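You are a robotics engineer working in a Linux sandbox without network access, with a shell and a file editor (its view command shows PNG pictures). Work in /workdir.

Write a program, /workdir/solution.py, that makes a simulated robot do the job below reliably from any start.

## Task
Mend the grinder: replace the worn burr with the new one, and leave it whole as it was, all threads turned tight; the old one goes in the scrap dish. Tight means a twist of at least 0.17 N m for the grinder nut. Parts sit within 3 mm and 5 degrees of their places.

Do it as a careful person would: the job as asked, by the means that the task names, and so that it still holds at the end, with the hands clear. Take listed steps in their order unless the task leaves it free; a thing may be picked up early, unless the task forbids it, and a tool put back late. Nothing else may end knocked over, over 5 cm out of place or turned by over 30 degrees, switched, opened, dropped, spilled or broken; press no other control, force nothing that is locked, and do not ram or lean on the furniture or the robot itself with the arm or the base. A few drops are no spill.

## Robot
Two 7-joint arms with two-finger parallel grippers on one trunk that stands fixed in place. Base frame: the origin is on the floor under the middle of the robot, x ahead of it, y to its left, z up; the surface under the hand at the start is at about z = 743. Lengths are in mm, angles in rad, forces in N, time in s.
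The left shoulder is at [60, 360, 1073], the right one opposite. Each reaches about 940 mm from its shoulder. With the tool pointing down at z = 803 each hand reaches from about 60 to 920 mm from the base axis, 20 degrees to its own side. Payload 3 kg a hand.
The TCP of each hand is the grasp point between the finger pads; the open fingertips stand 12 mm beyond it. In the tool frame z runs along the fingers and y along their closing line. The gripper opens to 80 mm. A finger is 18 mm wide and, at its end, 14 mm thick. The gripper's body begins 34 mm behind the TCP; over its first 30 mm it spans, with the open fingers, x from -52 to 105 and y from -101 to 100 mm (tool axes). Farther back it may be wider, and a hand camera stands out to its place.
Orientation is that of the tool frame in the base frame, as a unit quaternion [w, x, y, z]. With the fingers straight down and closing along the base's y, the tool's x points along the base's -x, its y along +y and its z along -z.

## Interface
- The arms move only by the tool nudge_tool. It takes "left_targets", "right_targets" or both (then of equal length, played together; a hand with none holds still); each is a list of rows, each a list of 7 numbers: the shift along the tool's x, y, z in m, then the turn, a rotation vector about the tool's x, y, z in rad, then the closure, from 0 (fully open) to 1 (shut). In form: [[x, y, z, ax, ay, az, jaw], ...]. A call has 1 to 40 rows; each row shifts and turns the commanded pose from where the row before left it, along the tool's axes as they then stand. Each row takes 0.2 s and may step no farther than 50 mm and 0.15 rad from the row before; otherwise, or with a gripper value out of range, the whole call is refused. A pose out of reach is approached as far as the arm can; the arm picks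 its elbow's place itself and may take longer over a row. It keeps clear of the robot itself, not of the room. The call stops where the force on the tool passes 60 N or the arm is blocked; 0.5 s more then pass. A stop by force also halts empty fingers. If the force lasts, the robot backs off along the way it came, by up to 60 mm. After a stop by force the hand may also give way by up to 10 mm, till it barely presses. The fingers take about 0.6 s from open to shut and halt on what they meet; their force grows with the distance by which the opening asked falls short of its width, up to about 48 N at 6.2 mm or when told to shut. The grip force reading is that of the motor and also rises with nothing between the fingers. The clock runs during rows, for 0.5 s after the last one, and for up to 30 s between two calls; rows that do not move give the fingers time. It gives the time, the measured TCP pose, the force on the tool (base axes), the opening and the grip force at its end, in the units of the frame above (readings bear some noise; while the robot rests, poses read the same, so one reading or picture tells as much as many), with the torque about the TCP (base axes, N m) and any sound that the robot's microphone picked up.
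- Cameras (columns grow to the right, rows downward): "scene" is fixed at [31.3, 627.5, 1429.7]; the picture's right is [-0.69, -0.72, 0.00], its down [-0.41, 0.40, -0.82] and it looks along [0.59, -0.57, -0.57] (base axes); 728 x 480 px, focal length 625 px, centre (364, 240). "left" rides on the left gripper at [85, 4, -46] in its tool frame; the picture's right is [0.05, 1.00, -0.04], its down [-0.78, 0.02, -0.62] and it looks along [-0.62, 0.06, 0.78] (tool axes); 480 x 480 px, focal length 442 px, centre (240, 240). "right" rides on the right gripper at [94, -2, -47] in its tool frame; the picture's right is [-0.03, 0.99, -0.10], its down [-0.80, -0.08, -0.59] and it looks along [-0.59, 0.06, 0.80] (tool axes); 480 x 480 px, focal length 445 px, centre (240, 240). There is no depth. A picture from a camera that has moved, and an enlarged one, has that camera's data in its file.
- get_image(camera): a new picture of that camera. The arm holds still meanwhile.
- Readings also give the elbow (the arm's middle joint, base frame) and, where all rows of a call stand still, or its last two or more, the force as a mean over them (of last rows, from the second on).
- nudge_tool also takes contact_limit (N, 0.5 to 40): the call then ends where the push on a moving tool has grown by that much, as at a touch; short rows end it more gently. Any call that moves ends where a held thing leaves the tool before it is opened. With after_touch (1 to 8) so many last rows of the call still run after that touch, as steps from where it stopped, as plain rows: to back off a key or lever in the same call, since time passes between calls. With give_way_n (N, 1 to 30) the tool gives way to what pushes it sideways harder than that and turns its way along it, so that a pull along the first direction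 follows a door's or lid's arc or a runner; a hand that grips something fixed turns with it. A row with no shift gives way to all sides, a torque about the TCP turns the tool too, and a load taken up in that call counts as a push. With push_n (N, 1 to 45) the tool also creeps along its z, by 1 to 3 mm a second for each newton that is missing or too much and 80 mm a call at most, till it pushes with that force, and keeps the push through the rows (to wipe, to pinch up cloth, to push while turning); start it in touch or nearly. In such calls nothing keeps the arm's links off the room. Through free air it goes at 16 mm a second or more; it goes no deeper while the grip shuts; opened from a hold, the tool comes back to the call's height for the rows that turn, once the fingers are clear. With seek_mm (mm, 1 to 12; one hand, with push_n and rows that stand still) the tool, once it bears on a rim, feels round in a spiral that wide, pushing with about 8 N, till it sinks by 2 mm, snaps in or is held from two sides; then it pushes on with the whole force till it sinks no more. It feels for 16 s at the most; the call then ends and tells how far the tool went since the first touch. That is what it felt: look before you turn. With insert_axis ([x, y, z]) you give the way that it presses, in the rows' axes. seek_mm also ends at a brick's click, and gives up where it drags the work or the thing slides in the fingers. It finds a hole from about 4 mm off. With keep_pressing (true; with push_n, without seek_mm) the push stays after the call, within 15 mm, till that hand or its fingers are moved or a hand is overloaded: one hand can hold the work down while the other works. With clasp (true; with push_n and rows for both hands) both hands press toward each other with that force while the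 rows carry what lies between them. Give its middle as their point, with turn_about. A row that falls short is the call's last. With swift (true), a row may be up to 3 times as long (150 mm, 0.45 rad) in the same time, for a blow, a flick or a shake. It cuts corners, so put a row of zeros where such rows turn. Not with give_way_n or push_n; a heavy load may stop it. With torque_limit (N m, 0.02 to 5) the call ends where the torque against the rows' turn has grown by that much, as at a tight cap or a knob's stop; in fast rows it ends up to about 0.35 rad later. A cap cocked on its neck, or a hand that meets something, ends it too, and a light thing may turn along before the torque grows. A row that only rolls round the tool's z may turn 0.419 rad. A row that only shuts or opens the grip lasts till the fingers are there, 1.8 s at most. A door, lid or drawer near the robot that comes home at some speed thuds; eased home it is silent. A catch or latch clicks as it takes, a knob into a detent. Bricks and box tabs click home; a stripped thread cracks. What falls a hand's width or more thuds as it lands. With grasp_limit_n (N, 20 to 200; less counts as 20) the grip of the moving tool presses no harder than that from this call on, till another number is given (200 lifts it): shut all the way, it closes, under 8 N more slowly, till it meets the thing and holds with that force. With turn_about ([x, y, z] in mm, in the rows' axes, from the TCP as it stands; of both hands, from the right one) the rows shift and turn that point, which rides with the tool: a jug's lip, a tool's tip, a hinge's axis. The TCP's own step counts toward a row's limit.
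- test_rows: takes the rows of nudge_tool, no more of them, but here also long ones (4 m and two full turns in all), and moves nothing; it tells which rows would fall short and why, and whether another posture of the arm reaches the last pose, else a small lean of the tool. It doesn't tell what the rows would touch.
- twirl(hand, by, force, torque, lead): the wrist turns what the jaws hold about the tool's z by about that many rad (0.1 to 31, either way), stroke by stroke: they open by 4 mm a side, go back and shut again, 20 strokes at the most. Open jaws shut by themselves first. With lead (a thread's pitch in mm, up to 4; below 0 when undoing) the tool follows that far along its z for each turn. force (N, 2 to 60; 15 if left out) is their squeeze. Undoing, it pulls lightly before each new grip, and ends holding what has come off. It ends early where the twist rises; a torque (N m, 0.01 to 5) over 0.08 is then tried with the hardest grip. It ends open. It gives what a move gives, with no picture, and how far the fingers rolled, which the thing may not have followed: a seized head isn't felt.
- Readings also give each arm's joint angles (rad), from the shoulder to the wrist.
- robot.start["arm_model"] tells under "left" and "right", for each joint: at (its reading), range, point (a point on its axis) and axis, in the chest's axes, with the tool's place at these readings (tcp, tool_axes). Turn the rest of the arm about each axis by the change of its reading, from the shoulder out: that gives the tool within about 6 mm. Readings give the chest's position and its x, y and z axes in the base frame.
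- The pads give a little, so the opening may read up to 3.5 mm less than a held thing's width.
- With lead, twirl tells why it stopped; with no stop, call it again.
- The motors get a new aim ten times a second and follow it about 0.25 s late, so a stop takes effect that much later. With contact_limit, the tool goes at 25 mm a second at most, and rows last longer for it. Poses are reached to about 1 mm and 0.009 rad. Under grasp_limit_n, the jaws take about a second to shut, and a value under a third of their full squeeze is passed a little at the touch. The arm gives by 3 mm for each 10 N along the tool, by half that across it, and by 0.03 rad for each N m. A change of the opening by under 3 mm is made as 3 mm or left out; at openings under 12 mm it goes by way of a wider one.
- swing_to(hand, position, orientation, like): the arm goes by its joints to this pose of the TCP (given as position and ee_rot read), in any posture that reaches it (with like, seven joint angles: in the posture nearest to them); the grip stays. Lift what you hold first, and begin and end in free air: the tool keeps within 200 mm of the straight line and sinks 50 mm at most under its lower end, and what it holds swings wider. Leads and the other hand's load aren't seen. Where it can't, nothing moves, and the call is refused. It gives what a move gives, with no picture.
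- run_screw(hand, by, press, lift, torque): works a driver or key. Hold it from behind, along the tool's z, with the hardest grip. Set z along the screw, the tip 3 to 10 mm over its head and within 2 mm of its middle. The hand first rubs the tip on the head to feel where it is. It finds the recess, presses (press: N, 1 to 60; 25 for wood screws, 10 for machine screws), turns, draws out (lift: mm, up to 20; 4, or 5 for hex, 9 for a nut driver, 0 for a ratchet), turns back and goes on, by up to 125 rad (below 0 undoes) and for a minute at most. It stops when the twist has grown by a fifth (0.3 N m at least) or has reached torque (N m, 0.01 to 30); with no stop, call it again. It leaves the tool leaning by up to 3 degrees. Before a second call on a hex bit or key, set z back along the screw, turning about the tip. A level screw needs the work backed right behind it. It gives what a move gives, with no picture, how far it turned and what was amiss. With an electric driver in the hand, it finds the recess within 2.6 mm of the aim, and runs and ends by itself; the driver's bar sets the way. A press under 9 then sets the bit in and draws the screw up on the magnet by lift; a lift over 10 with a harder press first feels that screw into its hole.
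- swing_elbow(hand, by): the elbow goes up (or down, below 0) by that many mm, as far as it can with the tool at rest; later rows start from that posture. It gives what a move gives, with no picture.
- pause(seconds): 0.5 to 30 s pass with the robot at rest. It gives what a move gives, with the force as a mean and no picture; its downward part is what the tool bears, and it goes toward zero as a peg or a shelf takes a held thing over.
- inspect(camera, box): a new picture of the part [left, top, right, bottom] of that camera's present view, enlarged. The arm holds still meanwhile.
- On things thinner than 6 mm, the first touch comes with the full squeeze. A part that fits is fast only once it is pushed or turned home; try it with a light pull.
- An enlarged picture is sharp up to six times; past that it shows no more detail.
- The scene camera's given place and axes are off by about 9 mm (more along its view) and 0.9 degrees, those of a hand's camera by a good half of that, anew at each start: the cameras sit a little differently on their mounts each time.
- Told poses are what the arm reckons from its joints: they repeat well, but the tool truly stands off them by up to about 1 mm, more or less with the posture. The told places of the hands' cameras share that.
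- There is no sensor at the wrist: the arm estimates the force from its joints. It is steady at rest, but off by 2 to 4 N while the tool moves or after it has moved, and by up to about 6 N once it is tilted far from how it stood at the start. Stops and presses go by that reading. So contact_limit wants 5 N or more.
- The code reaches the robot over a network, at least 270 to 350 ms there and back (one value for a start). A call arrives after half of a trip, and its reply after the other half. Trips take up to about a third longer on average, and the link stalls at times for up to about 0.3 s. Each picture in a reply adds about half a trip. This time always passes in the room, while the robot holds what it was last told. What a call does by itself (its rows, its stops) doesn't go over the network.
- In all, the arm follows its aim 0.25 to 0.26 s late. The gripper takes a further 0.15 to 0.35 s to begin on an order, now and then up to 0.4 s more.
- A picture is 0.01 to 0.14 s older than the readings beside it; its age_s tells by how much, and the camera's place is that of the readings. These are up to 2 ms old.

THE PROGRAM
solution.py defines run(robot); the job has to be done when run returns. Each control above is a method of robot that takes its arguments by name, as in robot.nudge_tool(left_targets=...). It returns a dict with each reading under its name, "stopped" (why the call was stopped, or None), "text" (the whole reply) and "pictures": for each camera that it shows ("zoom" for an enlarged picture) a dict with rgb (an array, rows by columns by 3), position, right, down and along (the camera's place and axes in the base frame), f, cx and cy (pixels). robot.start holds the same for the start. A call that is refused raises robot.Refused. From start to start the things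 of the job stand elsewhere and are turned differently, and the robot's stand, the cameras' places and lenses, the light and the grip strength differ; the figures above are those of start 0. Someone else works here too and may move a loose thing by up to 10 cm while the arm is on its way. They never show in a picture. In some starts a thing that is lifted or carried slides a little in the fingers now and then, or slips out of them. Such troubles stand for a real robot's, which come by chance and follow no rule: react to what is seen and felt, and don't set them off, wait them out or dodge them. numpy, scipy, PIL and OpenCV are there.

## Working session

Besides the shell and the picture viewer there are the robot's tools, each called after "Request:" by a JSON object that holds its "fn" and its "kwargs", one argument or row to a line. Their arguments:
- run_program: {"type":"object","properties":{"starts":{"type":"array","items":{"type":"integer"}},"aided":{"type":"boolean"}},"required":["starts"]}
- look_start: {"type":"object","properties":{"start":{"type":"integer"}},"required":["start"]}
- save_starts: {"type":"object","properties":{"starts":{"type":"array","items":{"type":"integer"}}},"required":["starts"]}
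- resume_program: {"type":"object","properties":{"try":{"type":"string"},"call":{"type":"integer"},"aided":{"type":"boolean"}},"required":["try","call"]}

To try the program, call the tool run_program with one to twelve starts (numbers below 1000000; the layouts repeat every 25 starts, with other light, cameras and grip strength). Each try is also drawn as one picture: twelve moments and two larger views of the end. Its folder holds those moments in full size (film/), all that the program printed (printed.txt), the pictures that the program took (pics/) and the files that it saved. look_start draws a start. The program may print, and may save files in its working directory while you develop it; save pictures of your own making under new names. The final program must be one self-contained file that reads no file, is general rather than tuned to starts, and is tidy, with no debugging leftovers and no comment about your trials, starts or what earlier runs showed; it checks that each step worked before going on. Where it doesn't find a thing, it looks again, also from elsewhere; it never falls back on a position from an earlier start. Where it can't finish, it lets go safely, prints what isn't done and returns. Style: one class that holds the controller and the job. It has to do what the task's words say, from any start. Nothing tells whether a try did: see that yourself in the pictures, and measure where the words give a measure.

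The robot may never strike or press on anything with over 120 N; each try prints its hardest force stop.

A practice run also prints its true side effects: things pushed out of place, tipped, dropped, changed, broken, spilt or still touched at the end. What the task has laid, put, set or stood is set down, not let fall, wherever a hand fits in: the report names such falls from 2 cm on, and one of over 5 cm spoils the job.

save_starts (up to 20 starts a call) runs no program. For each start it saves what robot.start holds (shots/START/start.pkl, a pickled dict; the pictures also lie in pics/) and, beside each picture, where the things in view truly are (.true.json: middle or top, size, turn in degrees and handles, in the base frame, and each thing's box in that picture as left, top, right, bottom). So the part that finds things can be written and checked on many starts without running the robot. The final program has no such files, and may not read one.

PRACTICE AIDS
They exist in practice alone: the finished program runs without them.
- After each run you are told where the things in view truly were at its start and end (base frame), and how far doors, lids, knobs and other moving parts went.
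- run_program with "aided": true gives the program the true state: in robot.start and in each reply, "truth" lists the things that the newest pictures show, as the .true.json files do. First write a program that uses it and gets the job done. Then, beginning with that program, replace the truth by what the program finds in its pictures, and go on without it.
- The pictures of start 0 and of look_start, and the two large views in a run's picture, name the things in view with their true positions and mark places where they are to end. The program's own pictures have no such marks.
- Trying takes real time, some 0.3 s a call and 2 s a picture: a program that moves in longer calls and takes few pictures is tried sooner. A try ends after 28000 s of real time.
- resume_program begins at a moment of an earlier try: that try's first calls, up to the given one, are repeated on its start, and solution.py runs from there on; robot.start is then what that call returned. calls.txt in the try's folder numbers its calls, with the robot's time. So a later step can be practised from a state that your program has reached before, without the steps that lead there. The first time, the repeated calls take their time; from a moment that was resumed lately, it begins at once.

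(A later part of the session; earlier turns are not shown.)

```bash
cd /workdir && cat src/00_head* src/10_init* src/20_motion*
```

```text
"""Mend the grinder: take it apart, swap the worn burr for the new one, and put it together again.

The right hand looks and handles the parts; the left one steadies the grinder while the nut is turned.
Lengths are in mm. A pose of a hand is [x, y, z, heading, dip]: its closing line is always level,
the heading is the compass direction of its camera side, and the dip is how steeply its fingers point down.
"""
from contextlib import suppress
from copy import copy
from operator import itemgetter
from types import SimpleNamespace

import cv2
import numpy as np
from scipy import ndimage
from scipy.spatial.transform import Rotation

DEG = np.pi / 180
UP = np.array([0., 0., 1.])
RATING = itemgetter(0)
SIDE = {'left': -1, 'right': 1}
ROW_TIME = 0.2
FULL_OPENING = 80
ROUGH_TABLE_HEIGHT = 741
LEFT_REST = np.array([420, 420, 1130, -np.pi, np.pi / 2])

# All parts are round. Their sections at nominal size: radius, height, and whether the corner shows as a line.
SECTIONS = {
    'foot': [(0, 0, 0), (33, 0, 1), (33, 18.8, 1), (30.8, 21, 1), (12, 21, 0), (6, 40, 0), (3.1, 42, 0),
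             (3.1, 159.7, 1), (2, 160.8, 1), (0, 160.8, 0)],
    'burr': [(13.7, 0, 1), (17.8, 0, 0), (19.5, 1.6, 1), (19.5, 17.2, 1), (17.8, 18.8, 0), (13.7, 18.8, 1)],
    'barrel': [(21, 0, 1), (28.4, 0, 1), (29.8, 1.3, 0), (29.8, 28, 0), (29.4, 32, 0), (28.3, 37, 0),
               (25.1, 50, 0), (24.6, 56, 0), (24.8, 59, 0), (28.9, 73, 0), (29.6, 78, 0), (29.8, 83, 0),
               (29.9, 93.1, 1), (27.9, 95.3, 1), (17, 95.3, 1), (15.3, 93.7, 1), (15.3, 20, 0), (21, 20, 0)],
    'head': [(7.3, 0, 1), (13.4, 0, 1), (14.9, 1.5, 0), (14.9, 7, 0), (26.1, 7, 1), (28.8, 11.8, 0),
             (28.8, 27.5, 0), (27.8, 31.4, 0), (26.7, 34.5, 0), (21.5, 39.7, 0), (17, 41.2, 0), (12, 42.2, 0),
             (3.9, 42.3, 1), (3.9, 7, 0)],
    'nut': [(0, 10, 0), (3.9, 10, 0), (3.9, 0, 1), (11.8, 0, 1), (11.8, 12.5, 1), (8.8, 15.3, 1), (0, 15.3, 0)],
}
# Height of each part's underside in the whole grinder, and of the grasp point over that underside.
SEAT = {'foot': 0, 'burr': 21, 'barrel': 21, 'head': 109, 'nut': 151.8}
GRASP = {'burr': 13, 'barrel': 55, 'head': 24, 'nut': 15}
# How much room is left beneath a travelling hand, and beneath a carried part, which may slide in the fingers.
HEADROOM = {'hand': 28, 'burr': 28, 'barrel': 52, 'head': 30, 'nut': 28}
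# How loosely each part sits in the grinder along the three axes, compared with the others.
PLAY = {'foot': (0, 0, 0), 'burr': (1, 1, 1), 'barrel': (1, 1, 1), 'head': (1, 1, 1), 'nut': (1, 1, 4)}
# The dips at which the hand fits beside or over the shaft, and those for work on the table.
SHAFT_DIPS = {'burr': [22 * DEG], 'barrel': [10 * DEG, 22 * DEG, 34 * DEG], 'head': [90 * DEG], 'nut': [90 * DEG]}
BURR_DIPS = np.array([26, 32, 38, 44, 50]) * DEG
ALL_DIPS = np.array([6, 12, 17, 22, 27, 32, 38, 46, 60, 75, 90, 100, 110, 120]) * DEG
# Bounds on how much redder than the table a part is, as the logarithm of red over green.
REDNESS = {'barrel': (0.1, 0.55), 'head': (0.1, 0.55), 'worn burr': (0.04, 0.55), 'new burr': (-0.17, 0.15),
           'nut': (-0.17, 0.18)}
# The share of its outline that has to lie on edges for a part to count as seen.
SEEN = 0.48
# One stroke of the wrist on the nut, how far the thread leads it in one, and how deep it sits before the thread.
STROKE, LEAD, NUT_CHAMFER = 1.4, 0.24, 3
# Twists on the nut in N m: the one that counts as tight, and the one of the last stroke.
TIGHT, LAST_TWIST = 0.3, 0.45
BACK_OFF = 75
SURVEY = [(700, -330), (430, -330), (430, 40), (700, 40)]
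WORKPLACE = np.array([620, -30])
WIDER_SURVEY = [(560, 180), (560, -150), (560, -620)]
DISH_FLOOR, DISH_RIM = 4, 12

# The map of the room, seen from above: x runs down its rows and y along its columns.
CELL = 2
MAP_CORNER = np.array([100, -1000])
MAP = np.stack(np.mgrid[:550, :800], -1) * CELL + MAP_CORNER


def rotation(vector):
    return Rotation.from_rotvec(vector).as_matrix()


def unit(vectors):
    return vectors / np.maximum(np.linalg.norm(vectors, axis=-1, keepdims=True), 1e-9)


def compass(angle):
    return np.stack([np.cos(angle), np.sin(angle), np.zeros_like(angle)], -1)


def frame_around(axis):
    """Three square axes, as columns, of which the last is the given one."""
    side = unit(np.cross(np.eye(3)[np.argmin(np.abs(axis))], axis))
    return np.stack([side, np.cross(axis, side), axis], 1)


def tool_axes(heading, dip):
    c, s = np.cos(heading), np.sin(heading)
    return np.array([[c * np.sin(dip), s, c * np.cos(dip)],
                     [s * np.sin(dip), -c, s * np.cos(dip)],
                     [np.cos(dip), 0., -np.sin(dip)]])


def pose(point, heading, dip=90 * DEG):
    return np.array([*point, heading, dip], float)


def shifted(hand_pose, shift):
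    return hand_pose + np.r_[shift, 0, 0]


def backed(hand_pose, distance=BACK_OFF):
    return shifted(hand_pose, -distance * tool_axes(*hand_pose[3:])[:, 2])


def box(low, high, spacing):
    """Points all over the faces of a box."""
    points = np.stack(np.meshgrid(*[np.linspace(a, b, int((b - a) / spacing) + 2) for a, b in zip(low, high)]), -1)
    return points[((points == low) | (points == high)).any(-1)]


FINGER = np.r_[box((-9, 0, -10), (9, 14, 12), 4), box((-10, 6, -34), (10, 24, -14), 6)]
PALM = np.r_[box((-16, -101, -65), (16, 101, -35), 7), box((-28, -101, -125), (28, 101, -70), 10),
             box((-52, -17, -90), (-28, 17, -50), 7), box((25, -6, -112), (95, 6, -85), 10),
             box((-13, -13, -13), (13, 13, 13), 7) @ rotation([0, 34 * DEG, 0]) + (103, 0, -69),
             box((-48, -70, -170), (70, 70, -125), 12), box((-50, -50, -290), (50, 50, -175), 12),
             box((0, -120, -260), (130, 120, -160), 14)]


def hand_points(hand_pose, opening):
    finger = FINGER + (0, opening / 2, 0)
    return hand_pose[:3] + np.r_[finger, finger * (1, -1, 1), PALM] @ tool_axes(*hand_pose[3:]).T


def cells(points):
    index = np.clip((points[..., :2] - MAP_CORNER) / CELL + 0.5, 0, np.array(MAP.shape[:2]) - 1).astype(int)
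    return index[..., 0], index[..., 1]


def square(radius, step):
    return np.mgrid[-radius:radius + 1:step, -radius:radius + 1:step, :1].reshape(3, -1).T.astype(float)


def inset(mask):
    """How far each cell of the map lies inside a mask."""
    return CELL * np.minimum(cv2.distanceTransform(mask.astype(np.uint8), cv2.DIST_L2, 5), sum(mask.shape))


def main_patch(mask, middle):
    """The patch of a mask that fills most of the map around a point."""
    patches, count = ndimage.label(mask)
    nearness = np.exp(-((MAP - middle[:2]) ** 2).sum(2) / 180 ** 2)
    return patches == 1 + np.bincount(patches.ravel(), nearness.ravel())[1:].argmax() if count else mask


def bounding_line(within, around):
    """From how far along some direction the cells within and around a patch lie: the length and the place of
    the longest straight border across that direction which has nearly all of the patch before it."""
    lengths, places = np.histogram(around, np.percentile(within, 94) + np.arange(0, 240, 6))
    return lengths.max(), places[lengths.argmax()] + 3


def lathe(section):
    """What is needed to draw a round part: rings at its corners, slices of its walls, and its depth field."""
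    section = np.array(section, float)
    corners = section[:, :2]
    walls = np.roll(corners, -1, 0) - corners
    normals = unit(walls[:, ::-1] * [1, -1])
    rings, slices = [], []
    for i, (radius, height, sharp) in enumerate(section):
        for angle in np.linspace(0, 2 * np.pi, int(np.ceil(2.5 * radius)), endpoint=False):
            rings.append([radius, height, angle, sharp, *normals[i - 1], *normals[i]])
        count = int(np.ceil(np.linalg.norm(walls[i]) / 2))
        slices += [[*(corners[i] + walls[i] * (k + 0.5) / count), *normals[i]] for k in range(count)]
    rings, slices = np.array(rings), np.array(slices)
    skin = np.concatenate([compass(np.linspace(0, 2 * np.pi, int(3.5 * radius) + 2)) * radius + UP * height
                           for radius, height in slices[:, :2]])
    solid = np.zeros((int(4 * corners[:, 1].max()) + 80, 400), np.uint8)
    for side in (1, -1):
        cv2.fillPoly(solid, [np.round((corners * [side, 1] + [50, 10]) * 64).astype(np.int32)], 1, shift=4)
    field = (cv2.distanceTransform(1 - solid, cv2.DIST_L2, 5) - cv2.distanceTransform(solid, cv2.DIST_L2, 5)) / 4
    return SimpleNamespace(rings=rings, slices=slices, skin=skin, field=field[:, 200:],
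                           radius=corners[:, 0].max(), height=corners[:, 1].max())


SHAPES = {kind: lathe(section) for kind, section in SECTIONS.items()}


class GrinderMender:
    """The controller and the job. LookupError means that a step missed and is worth another try;
    RuntimeError means that the job cannot go on."""

    def __init__(self, robot):
        self.robot = robot
        self.state = robot.start
        self.opening = {hand: min(FULL_OPENING, self.state[hand + '_opening']) for hand in ('left', 'right')}
        self.aim = {hand: self.measured(hand) for hand in self.opening}
        picture = robot.start['pictures']['right']
        at, axes = self.measured('right')
        self.mount = (axes.T @ (picture['position'] - at),
                      axes.T @ np.array([picture['right'], picture['down'], picture['along']]).T)
        self.eye_at, self.eye_axes = self.mount
        self.scale = self.sharpness = 1.
        self.table = ROUGH_TABLE_HEIGHT
        self.table_tint = np.zeros(2)
        self.top = np.ones(MAP.shape[:2], bool)
        self.ground = np.zeros(MAP.shape[:2], np.float32)
        self.things, self.dishes = {}, {}
        self.lost, self.dropped = {}, set()
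        self.held = None
        self.steadying = None
        self.tight = False
        self.misses = self.refusals = 0
        self.dice = np.random.default_rng(0)

    # ---------------------------------------------------------------- moving the hands

    def measured(self, hand):
        w, x, y, z = self.state[hand + '_ee_rot']
        return np.array(self.state[hand + '_position'], float), Rotation.from_quat([x, y, z, w]).as_matrix()

    def from_shoulder(self, hand, point):
        """The compass direction and level distance of a point from a hand's shoulder."""
        offset = np.asarray(point)[..., :2] - self.robot.start['arm_model'][hand]['point'][0][:2]
        return np.arctan2(offset[..., 1], offset[..., 0]), np.linalg.norm(offset, axis=-1)

    def here(self, hand='right'):
        """The pose that a hand was last sent to; the heading counts how far the wrist is wound."""
        at, axes = self.aim[hand]
        joints = self.state[hand + '_joint angles']
        wound = self.from_shoulder(hand, at)[0] + SIDE[hand] * (np.pi - joints[6] - 0.8 * joints[4])
        heading = np.arctan2(axes[0, 1], -axes[1, 1])
        heading += 2 * np.pi * np.round((wound - heading) / (2 * np.pi))
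        return pose(at, heading, np.arctan2(-axes[2, 2], axes[2, 0]))

    def jaw(self, hand):
        return float(1 - self.opening[hand] / FULL_OPENING)

    def rows(self, hand, path, step, turn):
        """Rows that lead a hand through the poses of a path, rounded as the robot takes them."""
        (at, axes), last, rows = self.aim[hand], self.here(hand), []
        for goal in path:
            change = goal - last
            count = int(np.ceil(max(np.linalg.norm(change[:3]) / step, np.hypot(*change[3:]) / turn, 1)))
            for between in np.linspace(last, goal, count + 1)[1:]:
                shift = np.round(axes.T @ (between[:3] - at), 1)
                spin = Rotation.from_matrix(axes.T @ tool_axes(*between[3:])).as_rotvec()
                spin = np.round(spin / max(1, np.linalg.norm(spin) / (1.1 * turn)), 4)
                rows.append([*(shift / 1000).tolist(), *spin.tolist(), self.jaw(hand)])
                at, axes = at + axes @ shift, axes @ rotation(spin)
            last = goal
        return rows

    def nudge(self, hand, rows, **options):
        """Play rows and keep track of where they aim. Tells whether the hand was stopped."""
        self.state = self.robot.nudge_tool(**{hand + '_targets': rows}, **options)
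        self.opening[hand] = FULL_OPENING * (1 - rows[-1][6])
        at, axes = self.aim[hand]
        for row in rows:
            at, axes = at + 1000 * axes @ row[:3], axes @ rotation(row[3:6])
        stopped = self.state['stopped']
        short = not stopped and 'out of reach' in self.state['text']
        self.aim[hand] = (at, axes)
        if stopped or short:
            self.aim = {each: self.measured(each) for each in self.aim}
        if self.held and hand == 'right':
            self.check_hold()
        if short and np.linalg.norm(self.aim[hand][0] - at) + 100 * np.abs(self.aim[hand][1] - axes).max() > 4:
            raise LookupError(f'the {hand} arm fell short')
        return bool(stopped)

    def go(self, *path, hand='right', speed=200, **options):
        """Move through free air."""
        rows = self.rows(hand, path, speed * ROW_TIME, 0.13)
        for first in range(0, len(rows), 40):
            if self.nudge(hand, rows[first:first + 40], **options):
                raise LookupError(f"the {hand} arm was stopped: {self.state['stopped']}")
        (at, axes), (true_at, true_axes) = self.aim[hand], self.measured(hand)
        share = 0.4 if np.linalg.norm(true_at - at) < 1.5 else 1
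        self.aim[hand] = (at + share * (true_at - at),
                          axes @ rotation(share * Rotation.from_matrix(axes.T @ true_axes).as_rotvec()))

    def creep(self, *path, hand='right', limit=9, speed=19):
        """Move slowly till something is felt. Gives the distance that is left."""
        rows = self.rows(hand, path, speed * ROW_TIME, 0.05)
        for first in range(0, len(rows), 40):
            if self.nudge(hand, rows[first:first + 40], contact_limit=limit):
                break
        return np.linalg.norm(self.measured(hand)[0] - path[-1][:3])

    def grip(self, opening, hand='right', **options):
        self.opening[hand] = min(opening, FULL_OPENING)
        self.nudge(hand, [[0.] * 6 + [self.jaw(hand)]], **options)
        return self.state[hand + '_opening']

    def in_reach(self, path, hand='right'):
        try:
            reply = self.robot.test_rows(**{hand + '_targets': self.rows(hand, path, 1000, 0.45)})
        except self.robot.Refused:
            return False
        return 'fall short' not in reply['text']
```

```bash
cd /workdir && cat src/30_vision* src/40_room*
```

```text
    # ---------------------------------------------------------------- seeing

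    def look(self):
        return self.digest(self.robot.get_image(camera='right')['pictures']['right'])

    def digest(self, picture):
        """A view: the hand's pose, and the colours and edges that its camera shows."""
        axes = np.array([picture['right'], picture['down'], picture['along']]).T @ np.linalg.inv(self.mount[1])
        rgb = cv2.GaussianBlur(picture['rgb'].astype(np.float32), (0, 0), 0.9)
        slopes = np.array([cv2.Sobel(rgb, -1, dx, 1 - dx) / 8 for dx in (1, 0)])
        grain = np.percentile(np.sqrt((slopes ** 2).sum((0, 3))), 30)
        slopes /= np.maximum(cv2.GaussianBlur(rgb.mean(2), (0, 0), 8) + 15, 100 * grain)[..., None]
        logs = np.log(cv2.GaussianBlur(rgb, (0, 0), 1) + 4)
        return SimpleNamespace(at=picture['position'] - axes @ self.mount[0], axes=axes, error=np.zeros(3),
                               focal=picture['f'], centre=np.array([picture['cx'], picture['cy']]) - 0.5,
                               size=np.array(rgb.shape[1::-1]), slopes=slopes, gaps=self.edge_gaps(*slopes),
                               tint=logs[..., :2] - logs[..., 1:], opening=self.state['right_opening'])

    @staticmethod
    def edge_gaps(slope_x, slope_y):
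        """For each of eight directions, how far each pixel is from an edge that faces that way."""
        xx, xy, yy = (slope_x ** 2).sum(2), (slope_x * slope_y).sum(2), (slope_y ** 2).sum(2)
        angle = np.arctan2(2 * xy, xx - yy) / 2
        strength = 1000 * np.sqrt(xx + yy)
        edges = cv2.Canny((strength * np.cos(angle)).astype(np.int16), (strength * np.sin(angle)).astype(np.int16),
                          22, 40, L2gradient=True) > 0
        return np.array([cv2.distanceTransform(
            (~edges | (np.abs(np.cos(angle - k * np.pi / 8)) < np.cos(21 * DEG))).astype(np.uint8), cv2.DIST_L2, 3)
            for k in range(8)])

    def camera(self, view):
        return view.at - view.error + view.axes @ self.eye_at, view.axes @ self.eye_axes

    def project(self, view, points):
        """The pixels of points, whether they are in the picture, and their depths."""
        eye, axes = self.camera(view)
        rays = (points - eye) @ axes
        depth = np.maximum(rays[..., 2], 1e-3)
        pixels = rays[..., :2] * (view.focal / depth)[..., None] + view.centre
        return pixels, ((pixels > 2) & (pixels < view.size - 3)).all(-1), depth

    @staticmethod
    def part(kind, base, axis=UP):
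        return SimpleNamespace(kind=kind, shape=SHAPES[kind], base=np.array(base, float), axis=np.array(axis, float))

    @staticmethod
    def upright(part, degrees=6):
        return part.axis[2] > np.cos(degrees * DEG)

    def middle(self, part):
        return part.base + part.axis * self.scale * part.shape.height / 2

    def flipped(self, part):
        return self.part(part.kind, 2 * self.middle(part) - part.base, -part.axis)

    def righted(self, part):
        """A burr's two ends are alike, so the upper one counts as its top."""
        return self.flipped(part) if part.kind == 'burr' and part.axis[2] < 0 else part

    def distance_to(self, part, points):
        """How far points are outside a part; reliable up to 10 mm."""
        offsets = (points - part.base) / self.scale
        along = offsets @ part.axis
        out = np.sqrt(np.maximum((offsets ** 2).sum(-1) - along ** 2, 0))
        field = part.shape.field
        return field[np.clip(4 * along + 40.5, 0, field.shape[0] - 1).astype(int),
                     np.clip(4 * out + 0.5, 0, field.shape[1] - 1).astype(int)]

    def contour(self, part, eye):
        """Points on a part's sharp corners and silhouette as seen from the eye, and directions across them."""
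        frame = frame_around(part.axis)
        eye = frame.T @ (eye - part.base) / self.scale
        rings = part.shape.rings
        outward = compass(rings[:, 2])
        points = outward * rings[:, :1] + UP * rings[:, 1:2]
        sight = np.c_[outward @ eye - rings[:, 0], eye[2] - rings[:, 1]]
        before, after = (sight * rings[:, 4:6]).sum(1) > 0, (sight * rings[:, 6:8]).sum(1) > 0
        shown = np.where(rings[:, 3] > 0, before | after, before != after)
        points, across = [points[shown]], [np.cross(points - eye, np.cross(UP, outward))[shown]]
        radius, height, flat, steep = part.shape.slices[part.shape.slices[:, 2] > 0.05].T
        cosine = (radius * flat - steep * (eye[2] - height)) / (flat * np.hypot(*eye[:2]) + 1e-9)
        grazed = np.abs(cosine) < 1
        for side in (1, -1):
            outward = compass(np.arctan2(eye[1], eye[0]) + side * np.arccos(cosine[grazed]))
            points.append(outward * radius[grazed, None] + UP * height[grazed, None])
            across.append(outward * flat[grazed, None] + UP * steep[grazed, None])
        return part.base + self.scale * np.concatenate(points) @ frame.T, np.concatenate(across) @ frame.T

    def outline(self, view, parts, screens=()):
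        """The contour points that no part or screen hides, their normals in the picture, and whose they are."""
        eye, axes = self.camera(view)
        contours = [self.contour(part, eye) for part in parts]
        points, across = (np.concatenate(column) for column in zip(*contours))
        owner = np.repeat(np.arange(len(parts)), [len(contour[0]) for contour in contours])
        rays = points[:, None] + unit(eye - points)[:, None] * np.r_[1, 2:20:2, 20:190:4][:, None]
        free = np.all([self.distance_to(part, rays).min(1) > -0.45 for part in (*parts, *screens)], 0)
        return points[free], unit((across[free] @ axes)[:, :2]), owner[free]

    @staticmethod
    def nearest_edges(view, pixels, normals, reach):
        """How far along its normal each pixel is from a fitting edge, and whether there is one within reach."""
        steps = np.arange(-reach - 1, reach + 1.01, 0.5)
        probes = (pixels[:, None] + steps[:, None] * normals[:, None]).astype(np.float32)
        slope_x, slope_y = (cv2.remap(slope, probes, None, cv2.INTER_LINEAR) for slope in view.slopes)
        x, y = normals.T[..., None, None]
        sheer = np.linalg.norm(slope_x * x + slope_y * y, axis=2)
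        askew = np.linalg.norm(slope_y * x - slope_x * y, axis=2)[:, 2:-2]
        inner = sheer[:, 2:-2]
        peaks = (inner >= sheer[:, 1:-3]) & (inner > sheer[:, 3:-1]) & (inner > 0.025) & (askew < 0.45 * inner)
        merit = peaks * np.sqrt(np.minimum(inner, 0.2)) * np.exp(-0.5 * (steps[2:-2] / (0.6 * reach)) ** 2)
        rows, best = np.arange(len(pixels)), merit.argmax(1) + 2
        before, top, after = sheer[rows, best - 2], sheer[rows, best], sheer[rows, best + 2]
        fraction = np.clip(0.5 * (before - after) / np.minimum(before - 2 * top + after, -1e-6), -0.5, 0.5)
        return steps[best] + fraction, peaks.any(1)

    def agreement(self, view, parts, screens=()):
        """The share of the parts' outline that lies on edges in the picture, allowing for a blurred camera."""
        points, normals, _ = self.outline(view, parts, screens)
        pixels, inside, depth = self.project(view, points)
        if inside.sum() < 20:
            return 0.
        reach = max(1, round(1.2 * view.focal / np.median(depth)) / 2)
        misses, found = self.nearest_edges(view, pixels[inside], normals[inside], reach)
        return (1 - 0.3 * np.abs(misses[found]) / reach).sum() / max(inside.sum(), 0.5 * len(inside)) / self.sharpness

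    def sweep(self, view, parts, shifts):
        """Try the parts at many shifts: the best match with the picture, and its shift."""
        points, normals, _ = self.outline(view, parts)
        chosen = np.linspace(0, len(points) - 1, 90).astype(int)
        facing = np.round(np.arctan2(normals[chosen, 1], normals[chosen, 0]) * 8 / np.pi).astype(int) % 8
        pixels, inside, depth = self.project(view, points[chosen] + shifts[:, None])
        x, y = np.moveaxis(np.clip(pixels + 0.5, 0, view.size - 1).astype(int), -1, 0)
        slack = 1.5 + 3 * view.focal / depth
        along, athwart = (np.maximum(0, 1 - view.gaps[way, y, x] / slack) for way in (facing, (facing + 4) % 8))
        matches = ((along - 0.4 * athwart) * inside).mean(1)
        return matches.max(), shifts[matches.argmax()]

    def fit(self, views, parts, reaches, shift=(10, 10, 0), play=(0, 0, 0), tilt=0, calibrate=False, screens=()):
        """Move the parts till their outlines lie on the edges in the views. shift (all together), play and
        tilt (each by itself) say how far they may be off. Calibrating also frees their size and the camera."""
        spread = np.concatenate([shift, np.array([0.04, 6, 6, 6, 0.015, 0.015, 0.015]) * calibrate,
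                                 *[np.r_[np.multiply(play, PLAY[part.kind]), [tilt] * 3] for part in parts]]) + 1e-7
        total = np.zeros(len(spread))
        for reach in reaches:
            units = np.r_[spread, np.full(3 * len(views), 0.15 * reach)]
            system, pull = np.eye(len(units)), -np.concatenate([total] + [view.error for view in views]) / units
            for number, view in enumerate(views):
                rates, misses = self.misfit(view, parts, reach, screens)
                rates = np.c_[rates, np.kron(np.eye(len(views))[number], rates[:, :3])] * units
                weights = 1 / (reach ** 2 + 16 * misses ** 2)
                system += rates.T * weights @ rates
                pull += rates.T @ (weights * misses)
            change, errors = np.split(np.linalg.solve(system, pull) * units, [len(spread)])
            total += change
            self.adjust(parts, change)
            for view, error in zip(views, errors.reshape(-1, 3)):
                view.error = view.error + error

    def misfit(self, view, parts, reach, screens):
        """How fast outline points move with each unknown of a fit, and how many pixels they are off their edges."""
        points, normals, owner = self.outline(view, parts, screens)
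        pixels, used, depth = self.project(view, points)
        misses = np.zeros(len(points))
        if used.any():
            misses[used], used[used.copy()] = self.nearest_edges(view, pixels[used], normals[used], reach)
        eye, axes = self.camera(view)
        rates = np.c_[view.focal * normals, -(normals * (pixels - view.centre)).sum(1)] @ axes.T / depth[:, None]
        columns = [rates, (rates * (points - parts[0].base)).sum(1, keepdims=True),
                   -rates @ view.axes, -np.cross(points - eye, rates) @ view.axes]
        for number, part in enumerate(parts):
            columns.append(np.c_[rates, np.cross(points - self.middle(part), rates)] * (owner == number)[:, None])
        return np.hstack(columns)[used], misses[used]

    def adjust(self, parts, change):
        origin = parts[0].base
        self.scale *= 1 + change[3]
        self.eye_at, self.eye_axes = self.eye_at + change[4:7], rotation(change[7:10]) @ self.eye_axes
        for part, own in zip(parts, change[10:10 + 6 * len(parts)].reshape(-1, 6)):
            part.base = part.base + change[:3] + change[3] * (part.base - origin) + own[:3]
            middle = self.middle(part)
            part.axis = rotation(own[3:]) @ part.axis
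            part.base = part.base + middle - self.middle(part)

    # ---------------------------------------------------------------- the map of the room

    def unfold(self, view, image, height=0):
        """An image laid on the map at a height over the table, and the cells that it shows past the fingers."""
        pixels, shown, _ = self.project(view, np.dstack([MAP, np.full(MAP.shape[:2], self.table + height)]))
        gap = view.opening / 2 - 13
        tips = self.project(view, view.at + np.array([[20, -gap, 18], [20, gap, 18]]) @ view.axes.T)[0]
        shown &= (pixels[..., 1] < tips[:, 1].min()) | ((pixels[..., 0] > tips[0, 0]) & (pixels[..., 0] < tips[1, 0]))
        return cv2.remap(image, pixels.astype(np.float32), None, cv2.INTER_LINEAR), shown

    def bare_table(self, views, middle):
        """The stretch without edges around a point, and the edges that border it."""
        seen, rough = np.zeros((2, *MAP.shape[:2]), bool)
        for view in views:
            gaps, shown = self.unfold(view, view.gaps.min(0))
            seen |= shown
            rough |= shown & (gaps < 3)
        patches = ndimage.label(rough)[0]
        rough &= np.bincount(patches.ravel())[patches] * CELL ** 2 > 400
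        bare = inset(~main_patch(inset(seen & ~rough) > 12, middle)) < 15
        return bare, rough & (inset(~bare) < 4)

    def map_table(self, views, middle):
        """The table is the rectangle round the bare stretch; the leaflets lean on the wall at its far side."""
        bare, border = self.bare_table(views, middle)
        ahead, leftward = (compass((np.arange(-55, 55.1, 0.5) + turn) * DEG)[:, :2] for turn in (0, 90))
        within, around = MAP[bare][::20], MAP[border]
        far, near, left = (np.array([bounding_line(within @ way, around @ way) for way in ways]).T
                           for ways in (ahead, -ahead, leftward))
        best = np.argmax(far[0] + 2 * near[0] + left[0])
        beyond, past_leaflet = (MAP @ ahead[way] - far[1, way] for way in (best, far[0].argmax()))
        sideways = MAP @ leftward[best]
        self.top = ((beyond < 5) & (beyond > np.percentile(beyond[bare], 0.5) - 6)
                    & (sideways < sideways[bare].max() + 4) & (sideways > sideways[bare].min() - 100))
        self.ground = np.clip(1.5 * np.maximum(beyond, past_leaflet * ~bare), 0, 290).astype(np.float32)
        self.table_tint = np.median(np.concatenate(
            [tint[shown & bare] for tint, shown in (self.unfold(view, view.tint) for view in views)]), 0)

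    def spot_dishes(self, views):
        """Note the dishes in the views: the scrap dish is red, the other one green. Names those that show whole."""
        whole = []
        seen, red, green = np.zeros((3, *MAP.shape[:2]), bool)
        for view in views:
            tint, shown = self.unfold(view, view.tint - self.table_tint.astype(np.float32), DISH_RIM)
            seen |= shown
            red |= shown & (tint[..., 0] > 0.3) & (tint[..., 1] < 0.45 * tint[..., 0])
            green |= shown & (tint[..., 0] < -0.08) & (tint[..., 1] - tint[..., 0] > 0.25)
        for name, colour in (('scrap dish', red), ('spares dish', green)):
            depth = inset(ndimage.binary_fill_holes(inset(~(colour & (inset(~self.top) < 12))) < 3))
            if depth.max() < 18:
                continue
            patches = ndimage.label(depth > 9)[0]
            patch = inset(patches != patches.flat[depth.argmax()]) < 7
            middle, sides, angle = cv2.minAreaRect(MAP[patch].astype(np.float32))
            if inset(seen)[patch].min() > 4 and 80 < min(sides) and max(sides) < 125:
                whole.append(name)
            if name in whole or name not in self.dishes:
                self.dishes[name] = SimpleNamespace(middle=np.array([*middle, self.table]),
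                                                    half=np.array(sides) / 2, angle=angle * DEG)
        return whole

    def skin(self, part):
        return part.base + self.scale * part.shape.skin @ frame_around(part.axis).T

    @staticmethod
    def depth_in(dish, points):
        """How far inside a dish's outline points lie."""
        sides = compass(dish.angle + np.array([0, 90 * DEG]))[:, :2]
        return (dish.half - np.abs((points[..., :2] - dish.middle[:2]) @ sides.T)).min(-1)

    def floor_under(self, point):
        return self.table + DISH_FLOOR * any(self.depth_in(dish, point) > 0 for dish in self.dishes.values())

    def heights(self, margin, without=(), hand='right'):
        """How high things stand over the table on each cell of the map, widened by a margin."""
        heights = self.ground.copy()
        for dish in self.dishes.values():
            depth = self.depth_in(dish, MAP)
            heights[depth > 0] = DISH_RIM
            heights[depth > 6] = DISH_FLOOR
        clouds = [self.skin(part) for name, part in self.things.items() if name not in without]
        if self.steadying is not None and hand == 'right':
            clouds.append(hand_points(self.steadying, FULL_OPENING))
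        for points in clouds:
            np.maximum.at(heights, cells(points), points[:, 2] - self.table)
        return cv2.dilate(heights, cv2.getStructuringElement(cv2.MORPH_ELLIPSE, (2 * (margin // CELL) + 1,) * 2))

    def clearance(self, points, heights):
        return (points[:, 2] - self.table - heights[cells(points)]).min()

    def envelope(self, hand_pose, hand):
        """Points of a hand and its load, lowered by the room that they are given."""
        load = self.held if hand == 'right' else None
        points = hand_points(hand_pose, load.width if load else FULL_OPENING) - UP * HEADROOM['hand']
        return np.r_[points, self.skin(self.carried(hand_pose))[::5] - UP * HEADROOM[load.kind]] if load else points

    def route(self, stops, hand):
        """Poses, a row apart, that lead through the stops and over whatever stands in the way."""
        heights = self.heights(16, hand=hand)
        path = [self.here(hand)]
        for stop in stops:
            change = stop - path[-1]
            count = np.ceil(max(np.linalg.norm(change[:3]) / 10, np.hypot(*change[3:]) / 0.05, 1))
            path += list(np.linspace(path[-1], stop, int(count) + 1)[1:])
        path = np.array(path)
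        needed = path[:, 2] + [max(0, -self.clearance(self.envelope(between, hand), heights)) for between in path]
        places = np.arange(len(path))
        lifted = path.copy()
        lifted[:, 2] = (needed - 16 * np.abs(places - places[:, None])).max(1)
        path = np.r_[path[:1], lifted, path[-1:]]
        change = np.diff(path, axis=0)
        times = np.r_[0, np.cumsum(np.maximum(np.linalg.norm(change[:, :3], axis=1) / (130 if self.held else 190),
                                              np.hypot(change[:, 3], change[:, 4]) / 0.62) + 1e-6)]
        moments = np.linspace(0, times[-1], int(times[-1] / ROW_TIME) + 2)[1:]
        return np.stack([np.interp(moments, times, column) for column in path.T], 1)

    def follow(self, path, hand):
        """Go along a route: briskly at first, and by feel from where it leads down among the things."""
        lows = np.array([self.envelope(each, hand)[:, 2].min() for each in (self.here(hand), *path)]) - self.table
        first = np.argmax(np.r_[(np.diff(lows) < -2) & (lows[1:] < 140), True])
        self.go(*path[:first], hand=hand)
        self.go(*path[first:], hand=hand, speed=25, contact_limit=15)

    def travel(self, goal, hand='right', then=()):
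        """Go to a pose in free air, provided that the poses to be taken from there are in reach too;
        a wrist that is bent backward needs some travel to spare."""
        start = self.here(hand)
        bearing, distance = self.from_shoulder(hand, goal)
        easy = np.r_[(goal[:3] - compass(bearing) * (distance - 500))[:2], max(start[2], goal[2])]
        then = [*then, *(each + (0, 0, 0, 0, 7 * DEG) for each in then[:1] if each[4] > 95 * DEG)]
        for stops in ([goal], [pose(easy, *start[3:]), pose(easy, *goal[3:]), goal]):
            path = self.route(stops, hand)
            if self.in_reach([*path[::len(path) // 24 + 2], goal, *then], hand):
                self.follow(path, hand)
                return True
        return False

    def headings(self, point, dip, step=15):
        """The headings in which the right arm can hold its hand at a point without winding itself up."""
        low, high = (np.interp(dip, [46 * DEG, 90 * DEG], ends) for ends in ([30, 90], [325, 350]))
        return self.from_shoulder('right', point)[0] + np.arange(low, high + 1, step) * DEG

    def strain(self, hand_pose, hand='right'):
        """How awkward a pose is for the arm: wound up, stretched or cramped."""
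        bearing, _ = self.from_shoulder(hand, hand_pose)
        wound = SIDE[hand] * (hand_pose[3] - bearing) / DEG - np.interp(hand_pose[4] / DEG, [35, 90], [60, 180])
        wrist = backed(hand_pose, 207)
        stretch = np.hypot(self.from_shoulder(hand, wrist)[1], wrist[2] - self.state['chest position'][2])
        return abs(wound) / 60 + max(0, (stretch - 710) / 45) ** 2 + max(0, (400 - stretch) / 45) ** 2
```

```bash
cd /workdir && cat src/50_finding*
```

```text
    # ---------------------------------------------------------------- finding things

    def view_pose(self, target, distance, turn, dip):
        heading = self.from_shoulder('right', target)[0] + turn * DEG
        eye = distance * self.eye_axes[:, 2] + self.eye_at
        return pose(target - tool_axes(heading, dip * DEG) @ eye, heading, dip * DEG)

    def look_at(self, target, distance, turns=(180,), dips=(60, 70, 80, 90)):
        """Look at a point from the first of the given sides that the arm reaches with ease and has room at."""
        heights = self.heights(16)
        if not self.held:
            self.opening['right'] = FULL_OPENING
        for extra in (0, 60, 120):
            poses = [self.view_pose(target, distance + extra, turn, dip) for turn in turns for dip in dips]
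            for view_pose in sorted(poses, key=lambda view_pose: max(self.strain(view_pose), 3)):
                if self.clearance(hand_points(view_pose, FULL_OPENING), heights) > 20 and self.travel(view_pose):
                    return self.look()
        return None

    def survey(self, places):
        for place in places:
            view = self.look_at(np.array([*place, self.table]), 490)
            if view:
                yield view

    def whole_grinder(self, base):
        return [self.part(kind, base + UP * SEAT[kind] * self.scale) for kind in ('foot', 'barrel', 'head', 'nut')]

    def tiles(self, view, size):
        """The middles of the squares of the table in which a view shows anything at all."""
        gaps, shown = self.unfold(view, view.gaps.min(0))
        busy = (inset(~(shown & (gaps < 2) & self.top)) < 0.6 * size)[::size // CELL, ::size // CELL]
        return [np.array([*place, self.table]) for place in MAP[::size // CELL, ::size // CELL][busy]]

    def has_colour(self, view, name, part):
        pixels, inside, _ = self.project(view, self.skin(part))
        x, y = pixels[inside].astype(int).T
        low, high = REDNESS[name]
        return inside.any() and low < np.median(view.tint[y, x, 0]) - self.table_tint[0] < high

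    def glimpse(self, view, build):
        """Search a whole view for the parts that build puts at a place: likely finds, with their agreement."""
        matches = [(*self.sweep(view, build(tile), square(44, 4)), tile) for tile in self.tiles(view, 80)]
        finds = []
        for _, shift, tile in sorted(matches, key=RATING)[-5:]:
            parts = build(tile + shift)
            self.fit([view], parts, [4, 3, 2, 2])
            finds.append((self.agreement(view, parts), parts))
        return finds

    def look_round(self, base):
        """Views of the grinder from several sides; none if it is not there."""
        views = []
        for height, distance, turns, dips in ((90, 340, (180,), (90,)), (125, 190, (345,), (90,)),
                                              (125, 190, (230,), (90,)), (125, 190, (115,), (90,)),
                                              (90, 245, (60, 45), (8, 25))):
            view = self.look_at(base + UP * height, distance, turns, dips)
            if view:
                if self.sweep(view, self.whole_grinder(base), square(44, 2))[0] < 0.33:
                    return []
                views.append(view)
        return views

    def fit_grinder(self, base, scale, near_views, far_views):
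        """Fit the whole grinder and the camera to views, from one first guess. Gives the agreement and the result."""
        (self.eye_at, self.eye_axes), self.scale = self.mount, scale
        parts, views = self.whole_grinder(base), [copy(view) for view in near_views]
        top = parts[2:]
        for view in views:
            view.error = self.sweep(view, top, self.sweep(view, parts, square(44, 2))[1] + square(12, 2))[1]
        self.fit(views, top, [12, 10, 8, 6, 4], shift=(15, 15, 10), calibrate=True)
        parts = self.whole_grinder(top[0].base - UP * SEAT['head'] * self.scale)
        for view in map(copy, far_views):
            match, view.error = self.sweep(view, parts, square(30, 2))
            if match > 0.55:
                views.append(view)
        self.fit(views, parts, [16, 14, 12, 10, 8, 6, 5, 4, 3, 3, 2, 2, 2],
                 shift=(15, 15, 10), play=(0.5, 0.5, 0.3), calibrate=True)
        agreement = np.mean([self.agreement(view, parts) * (np.abs(view.error).max() < 2)
                             for view in views[:len(near_views)]])
        return agreement, parts, (self.eye_at, self.eye_axes), self.scale

    def calibrate(self, base, far_views, least):
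        """Find the grinder's place and size, the height of the table, and how the camera truly sits on the hand.
        Tells whether the result has at least so much agreement."""
        views = self.look_round(base)
        if len(views) < 4:
            return False
        fits = [self.fit_grinder(base + UP * rise, scale, views, far_views)
                for scale in (0.95, 1, 1.05) for rise in (-8, 0, 8)]
        agreement, parts, (self.eye_at, self.eye_axes), self.scale = max(fits, key=RATING)
        if agreement < least:
            (self.eye_at, self.eye_axes), self.scale = self.mount, 1.
            return False
        self.table = parts[0].base[2]
        self.sharpness = min(1, self.sharpness * agreement / 0.72)
        self.things = {part.kind: part for part in parts}
        self.things['worn burr'] = self.part('burr', parts[0].base + UP * SEAT['burr'] * self.scale)
        return True

    def sight_grinder(self, views):
        """The likeliest find of the whole grinder on the table, if there is one."""
        finds = [(agreement, parts) for view in views for agreement, parts in self.glimpse(view, self.whole_grinder)
                 if self.has_colour(view, 'barrel', parts[1]) and inset(~self.top)[cells(parts[0].base)] < 20]
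        return max([(0.27, None), *finds], key=RATING)[1]

    def get_bearings(self):
        """Find the table, the grinder and the dishes."""
        for places, least in ((SURVEY, 0.52), (WIDER_SURVEY + SURVEY, 0.48), (SURVEY[::-1] + WIDER_SURVEY, 0.4)):
            views = list(self.survey(places))
            for middle in [WORKPLACE, *np.array(SURVEY)]:
                self.map_table(views, middle)
                parts = self.sight_grinder(views)
                if parts:
                    self.things = {part.kind: part for part in parts}
                    if not self.calibrate(parts[0].base, views, least):
                        break
                    self.map_table(views, middle)
                    self.spot_dishes(views)
                    return
        raise RuntimeError('the grinder was not found')

    def seat_error(self, part):
        """How far a part is from its place in the grinder: sideways and upward."""
        offset = part.base - self.things['foot'].base
        return np.hypot(*offset[:2]), offset[2] - SEAT[part.kind] * self.scale

    def on_shaft(self, part):
        return np.linalg.norm((self.middle(part) - self.things['foot'].base)[:2]) < 14

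    def seated(self, part):
        sideways, upward = self.seat_error(part)
        return sideways < 3.5 and abs(upward) < 3 and self.upright(part, 5)

    def stack(self):
        return [part for part in self.things.values() if self.on_shaft(part)]

    def spot(self, view, parts, radius=30, **freedom):
        """Find parts in a view near where they are thought to be, and note their place."""
        screens = [self.carried(self.here())] if self.held else []
        rough = self.sweep(view, parts, square(radius, 2))[1]
        away = 2 * unit((parts[0].base - self.camera(view)[0]) * (1 - UP))
        trials = []
        for shift in (0, rough, rough - away, rough + away):
            trial = [self.part(part.kind, part.base + shift, part.axis) for part in parts]
            self.fit([view], trial, [6, 4, 3, 2, 2], screens=screens, **freedom)
            trials.append((self.agreement(view, trial, screens), trial))
        agreement, best = max(trials, key=RATING)
        if agreement < SEEN:
            return False
        for part, found in zip(parts, best):
            part.base, part.axis = found.base, found.axis
        return True

    def check_stack(self, radius=16):
        """Look, from where the hand is, that the foot and what is on its shaft have stayed in place."""
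        if not self.spot(self.look(), self.stack(), radius, play=(0.7, 0.7, 0)):
            raise LookupError('the grinder is not where it was')

    def view_of(self, part):
        """A near view of a part: from where the hand is, if that will do."""
        at, axes = self.measured('right')
        sight = (self.middle(part) - at) @ axes - self.eye_at
        distance = 230 + 0.5 * part.shape.height
        if np.linalg.norm(sight) < distance + 40 and unit(sight) @ self.eye_axes[:, 2] > np.cos(16 * DEG):
            return self.look()
        turn = np.clip((self.here()[3] - self.from_shoulder('right', part.base)[0]) / DEG, 100, 260)
        return self.look_at(self.middle(part), distance, (turn, 180), (85, 95)) or self.look()

    def find_stack(self):
        """Find the foot and what is on its shaft."""
        foot, stack = self.things['foot'], self.stack()
        if self.spot(self.view_of(foot), stack, 60, play=(0.7, 0.7, 0.3)):
            return

        def build(base):
            return [self.part(part.kind, part.base - foot.base + base, part.axis) for part in stack]

        for view in self.survey([foot.base[:2]] + SURVEY):
            agreement, found = max(self.glimpse(view, build), key=RATING, default=(0, None))
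            if agreement > 0.5:
                for part, place in zip(stack, found):
                    part.base = place.base
                if self.spot(self.view_of(foot), stack, play=(0.7, 0.7, 0.3)):
                    return
        raise RuntimeError('the grinder no longer stands in view')

    def find_dish(self, name):
        """Look closely where a dish was last seen, and then all over the table."""
        views = self.survey(SURVEY[::-1] + WIDER_SURVEY)
        while True:
            for turns in ((100, 60), (180, 140)):
                if name in self.dishes:
                    view = self.look_at(self.dishes.pop(name).middle, 340, turns)
                    if view and name in self.spot_dishes([view]):
                        return self.dishes[name]
            view = next(views, None)
            if not view:
                raise RuntimeError(f'the {name} was not found')
            if name in self.spot_dishes([view]):
                return self.dishes[name]

    def resting(self, kind, place, axis):
        """A part that rests on the table or in a dish, with its middle over a place."""
        part = self.part(kind, place, axis)
        part.base[:2] += (place - self.middle(part))[:2]
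        part.base[2] += self.floor_under(place) - self.skin(part)[:, 2].min()
        return part

    def strays(self, view):
        """Places on the bare table where a view shows something that is not accounted for."""
        edges = (np.sqrt((view.slopes ** 2).sum((0, 3))) > 0.07).astype(np.uint8)
        for part in self.things.values():
            hull = cv2.convexHull(np.clip(self.project(view, self.skin(part))[0], -3000, 3000).astype(np.int32))
            cv2.polylines(cv2.fillConvexPoly(edges, hull, 0), [hull], True, 0, 14)
        edges, shown = self.unfold(view, edges)
        odd = (edges > 0) & shown & (inset(self.top) > 10) & (self.heights(14) == 0)
        patches, count = ndimage.label(inset(~odd) < 10)
        places = [MAP[odd & (patches == number + 1)] for number in range(count)]
        return [np.array([*place.mean(0), self.table]) for place in places if len(place) > 25]

    def guesses(self, name, view, place, radius):
        """The likeliest ways in which a part rests near a place or on the shaft, best first."""
        kind, foot = name.split()[-1], self.things['foot']
        others = [part for other, part in self.things.items() if other != name]
        shifts, trials = square(radius, 3), []
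        for other in others:
            shifts = shifts[np.linalg.norm((place + shifts - self.middle(other))[:, :2], axis=1) > other.shape.radius]
        for axis in [UP, -UP, *compass(np.arange(0, 360, 20) * DEG)] if len(shifts) else []:
            match, shift = self.sweep(view, [self.resting(kind, place, axis)], shifts)
            trials.append((match, self.resting(kind, place + shift, axis)))
        parts = [part for _, part in trials[:2] + sorted(trials[2:], key=RATING)[-4:]]
        for axis in (UP, -UP):
            part = self.resting(kind, foot.base, axis)
            lifts = np.arange(SEAT[kind], 164, 2.)[:, None, None] * UP * self.scale
            part.base += self.sweep(view, [part], (lifts + square(6, 2)).reshape(-1, 3))[1]
            parts.append(part)
        rated = []
        for part in parts:
            self.fit([view], [part], [5, 4, 3, 2, 2], shift=(10, 10, 1), tilt=0.15, screens=others)
            if self.has_colour(view, name, part):
                rated.append((self.agreement(view, [part], others), part))
        return sorted(rated, key=RATING, reverse=True)

    def confirm(self, name, middle):
        """Look at a place closely from two sides, and note how the part lies if it is there. Of the ways that fit,
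        the one that explains the most edges wins: that tells a part's two ends apart."""
        others = [part for other, part in self.things.items() if other != name]
        distance = 170 + SHAPES[name.split()[-1]].height
        views = [self.look_at(middle, distance, turns, (85, 95, 70)) for turns in ((120, 90), (240, 190))]
        views, rated = [view for view in views if view], []
        for guess in [part for view in views for _, part in self.guesses(name, view, middle, 30)[:4]]:
            for part in (guess, self.flipped(guess)):
                fresh = [copy(view) for view in views]
                self.fit(fresh, [part], [12, 9, 6, 4, 3, 2, 2], shift=(10, 10, 5), tilt=0.2, screens=others)
                agreement = np.array([self.agreement(view, [part], others) for view in fresh])
                if agreement.mean() > SEEN:
                    rated.append(((agreement - 0.4) @ [len(self.outline(view, [part], others)[0]) for view in fresh],
                                  self.righted(part)))
        if rated:
            self.spot_dishes(views)
            self.things[name] = max(rated, key=RATING)[1]
            self.lost.pop(name, None)
        return bool(rated)

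    def hunt(self, name):
        """Search for a part that is not where it was thought to be: there first, then all over the table."""
        last, tried = self.lost[name], []
        for view in self.survey([last[:2]] + SURVEY + WIDER_SURVEY):
            self.spot_dishes([view])
            places = [(0.35 - np.linalg.norm((place - last)[:2]) / 2000, place) for place in self.strays(view)]
            places += [(0, dish.middle) for dish in self.dishes.values()]
            finds = [(agreement + bonus, self.middle(guess))
                     for bonus, place in places for agreement, guess in self.guesses(name, view, place, 48)[:1]]
            for rating, middle in sorted(finds, key=RATING, reverse=True)[:3]:
                if rating > 0.55 and sum(np.linalg.norm(middle - old) < 30 for old in tried) < 2:
                    if self.confirm(name, middle):
                        return
                    tried.append(middle)
        raise RuntimeError(f'the {name} was not found')

    def still_there(self, name):
        """Look whether a part is about where it was thought to be, and note just where."""
        part = self.things[name]
        if self.on_shaft(part):
            view, others = self.view_of(part), [other for other in self.stack() if other is not part]
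            return self.spot(view, self.stack(), play=(0.7, 0.7, 1.5)) and self.agreement(view, [part], others) > 0.45
        if not self.upright(part):
            return self.confirm(name, self.middle(part))
        view = self.view_of(part)
        self.spot_dishes([view])
        return self.spot(view, [part])

    def find(self, name):
        if name in self.things and not self.still_there(name):
            self.lost[name] = self.middle(self.things.pop(name))
        if name in self.lost:
            self.find_stack()
            self.hunt(name)
        return self.things[name]
```

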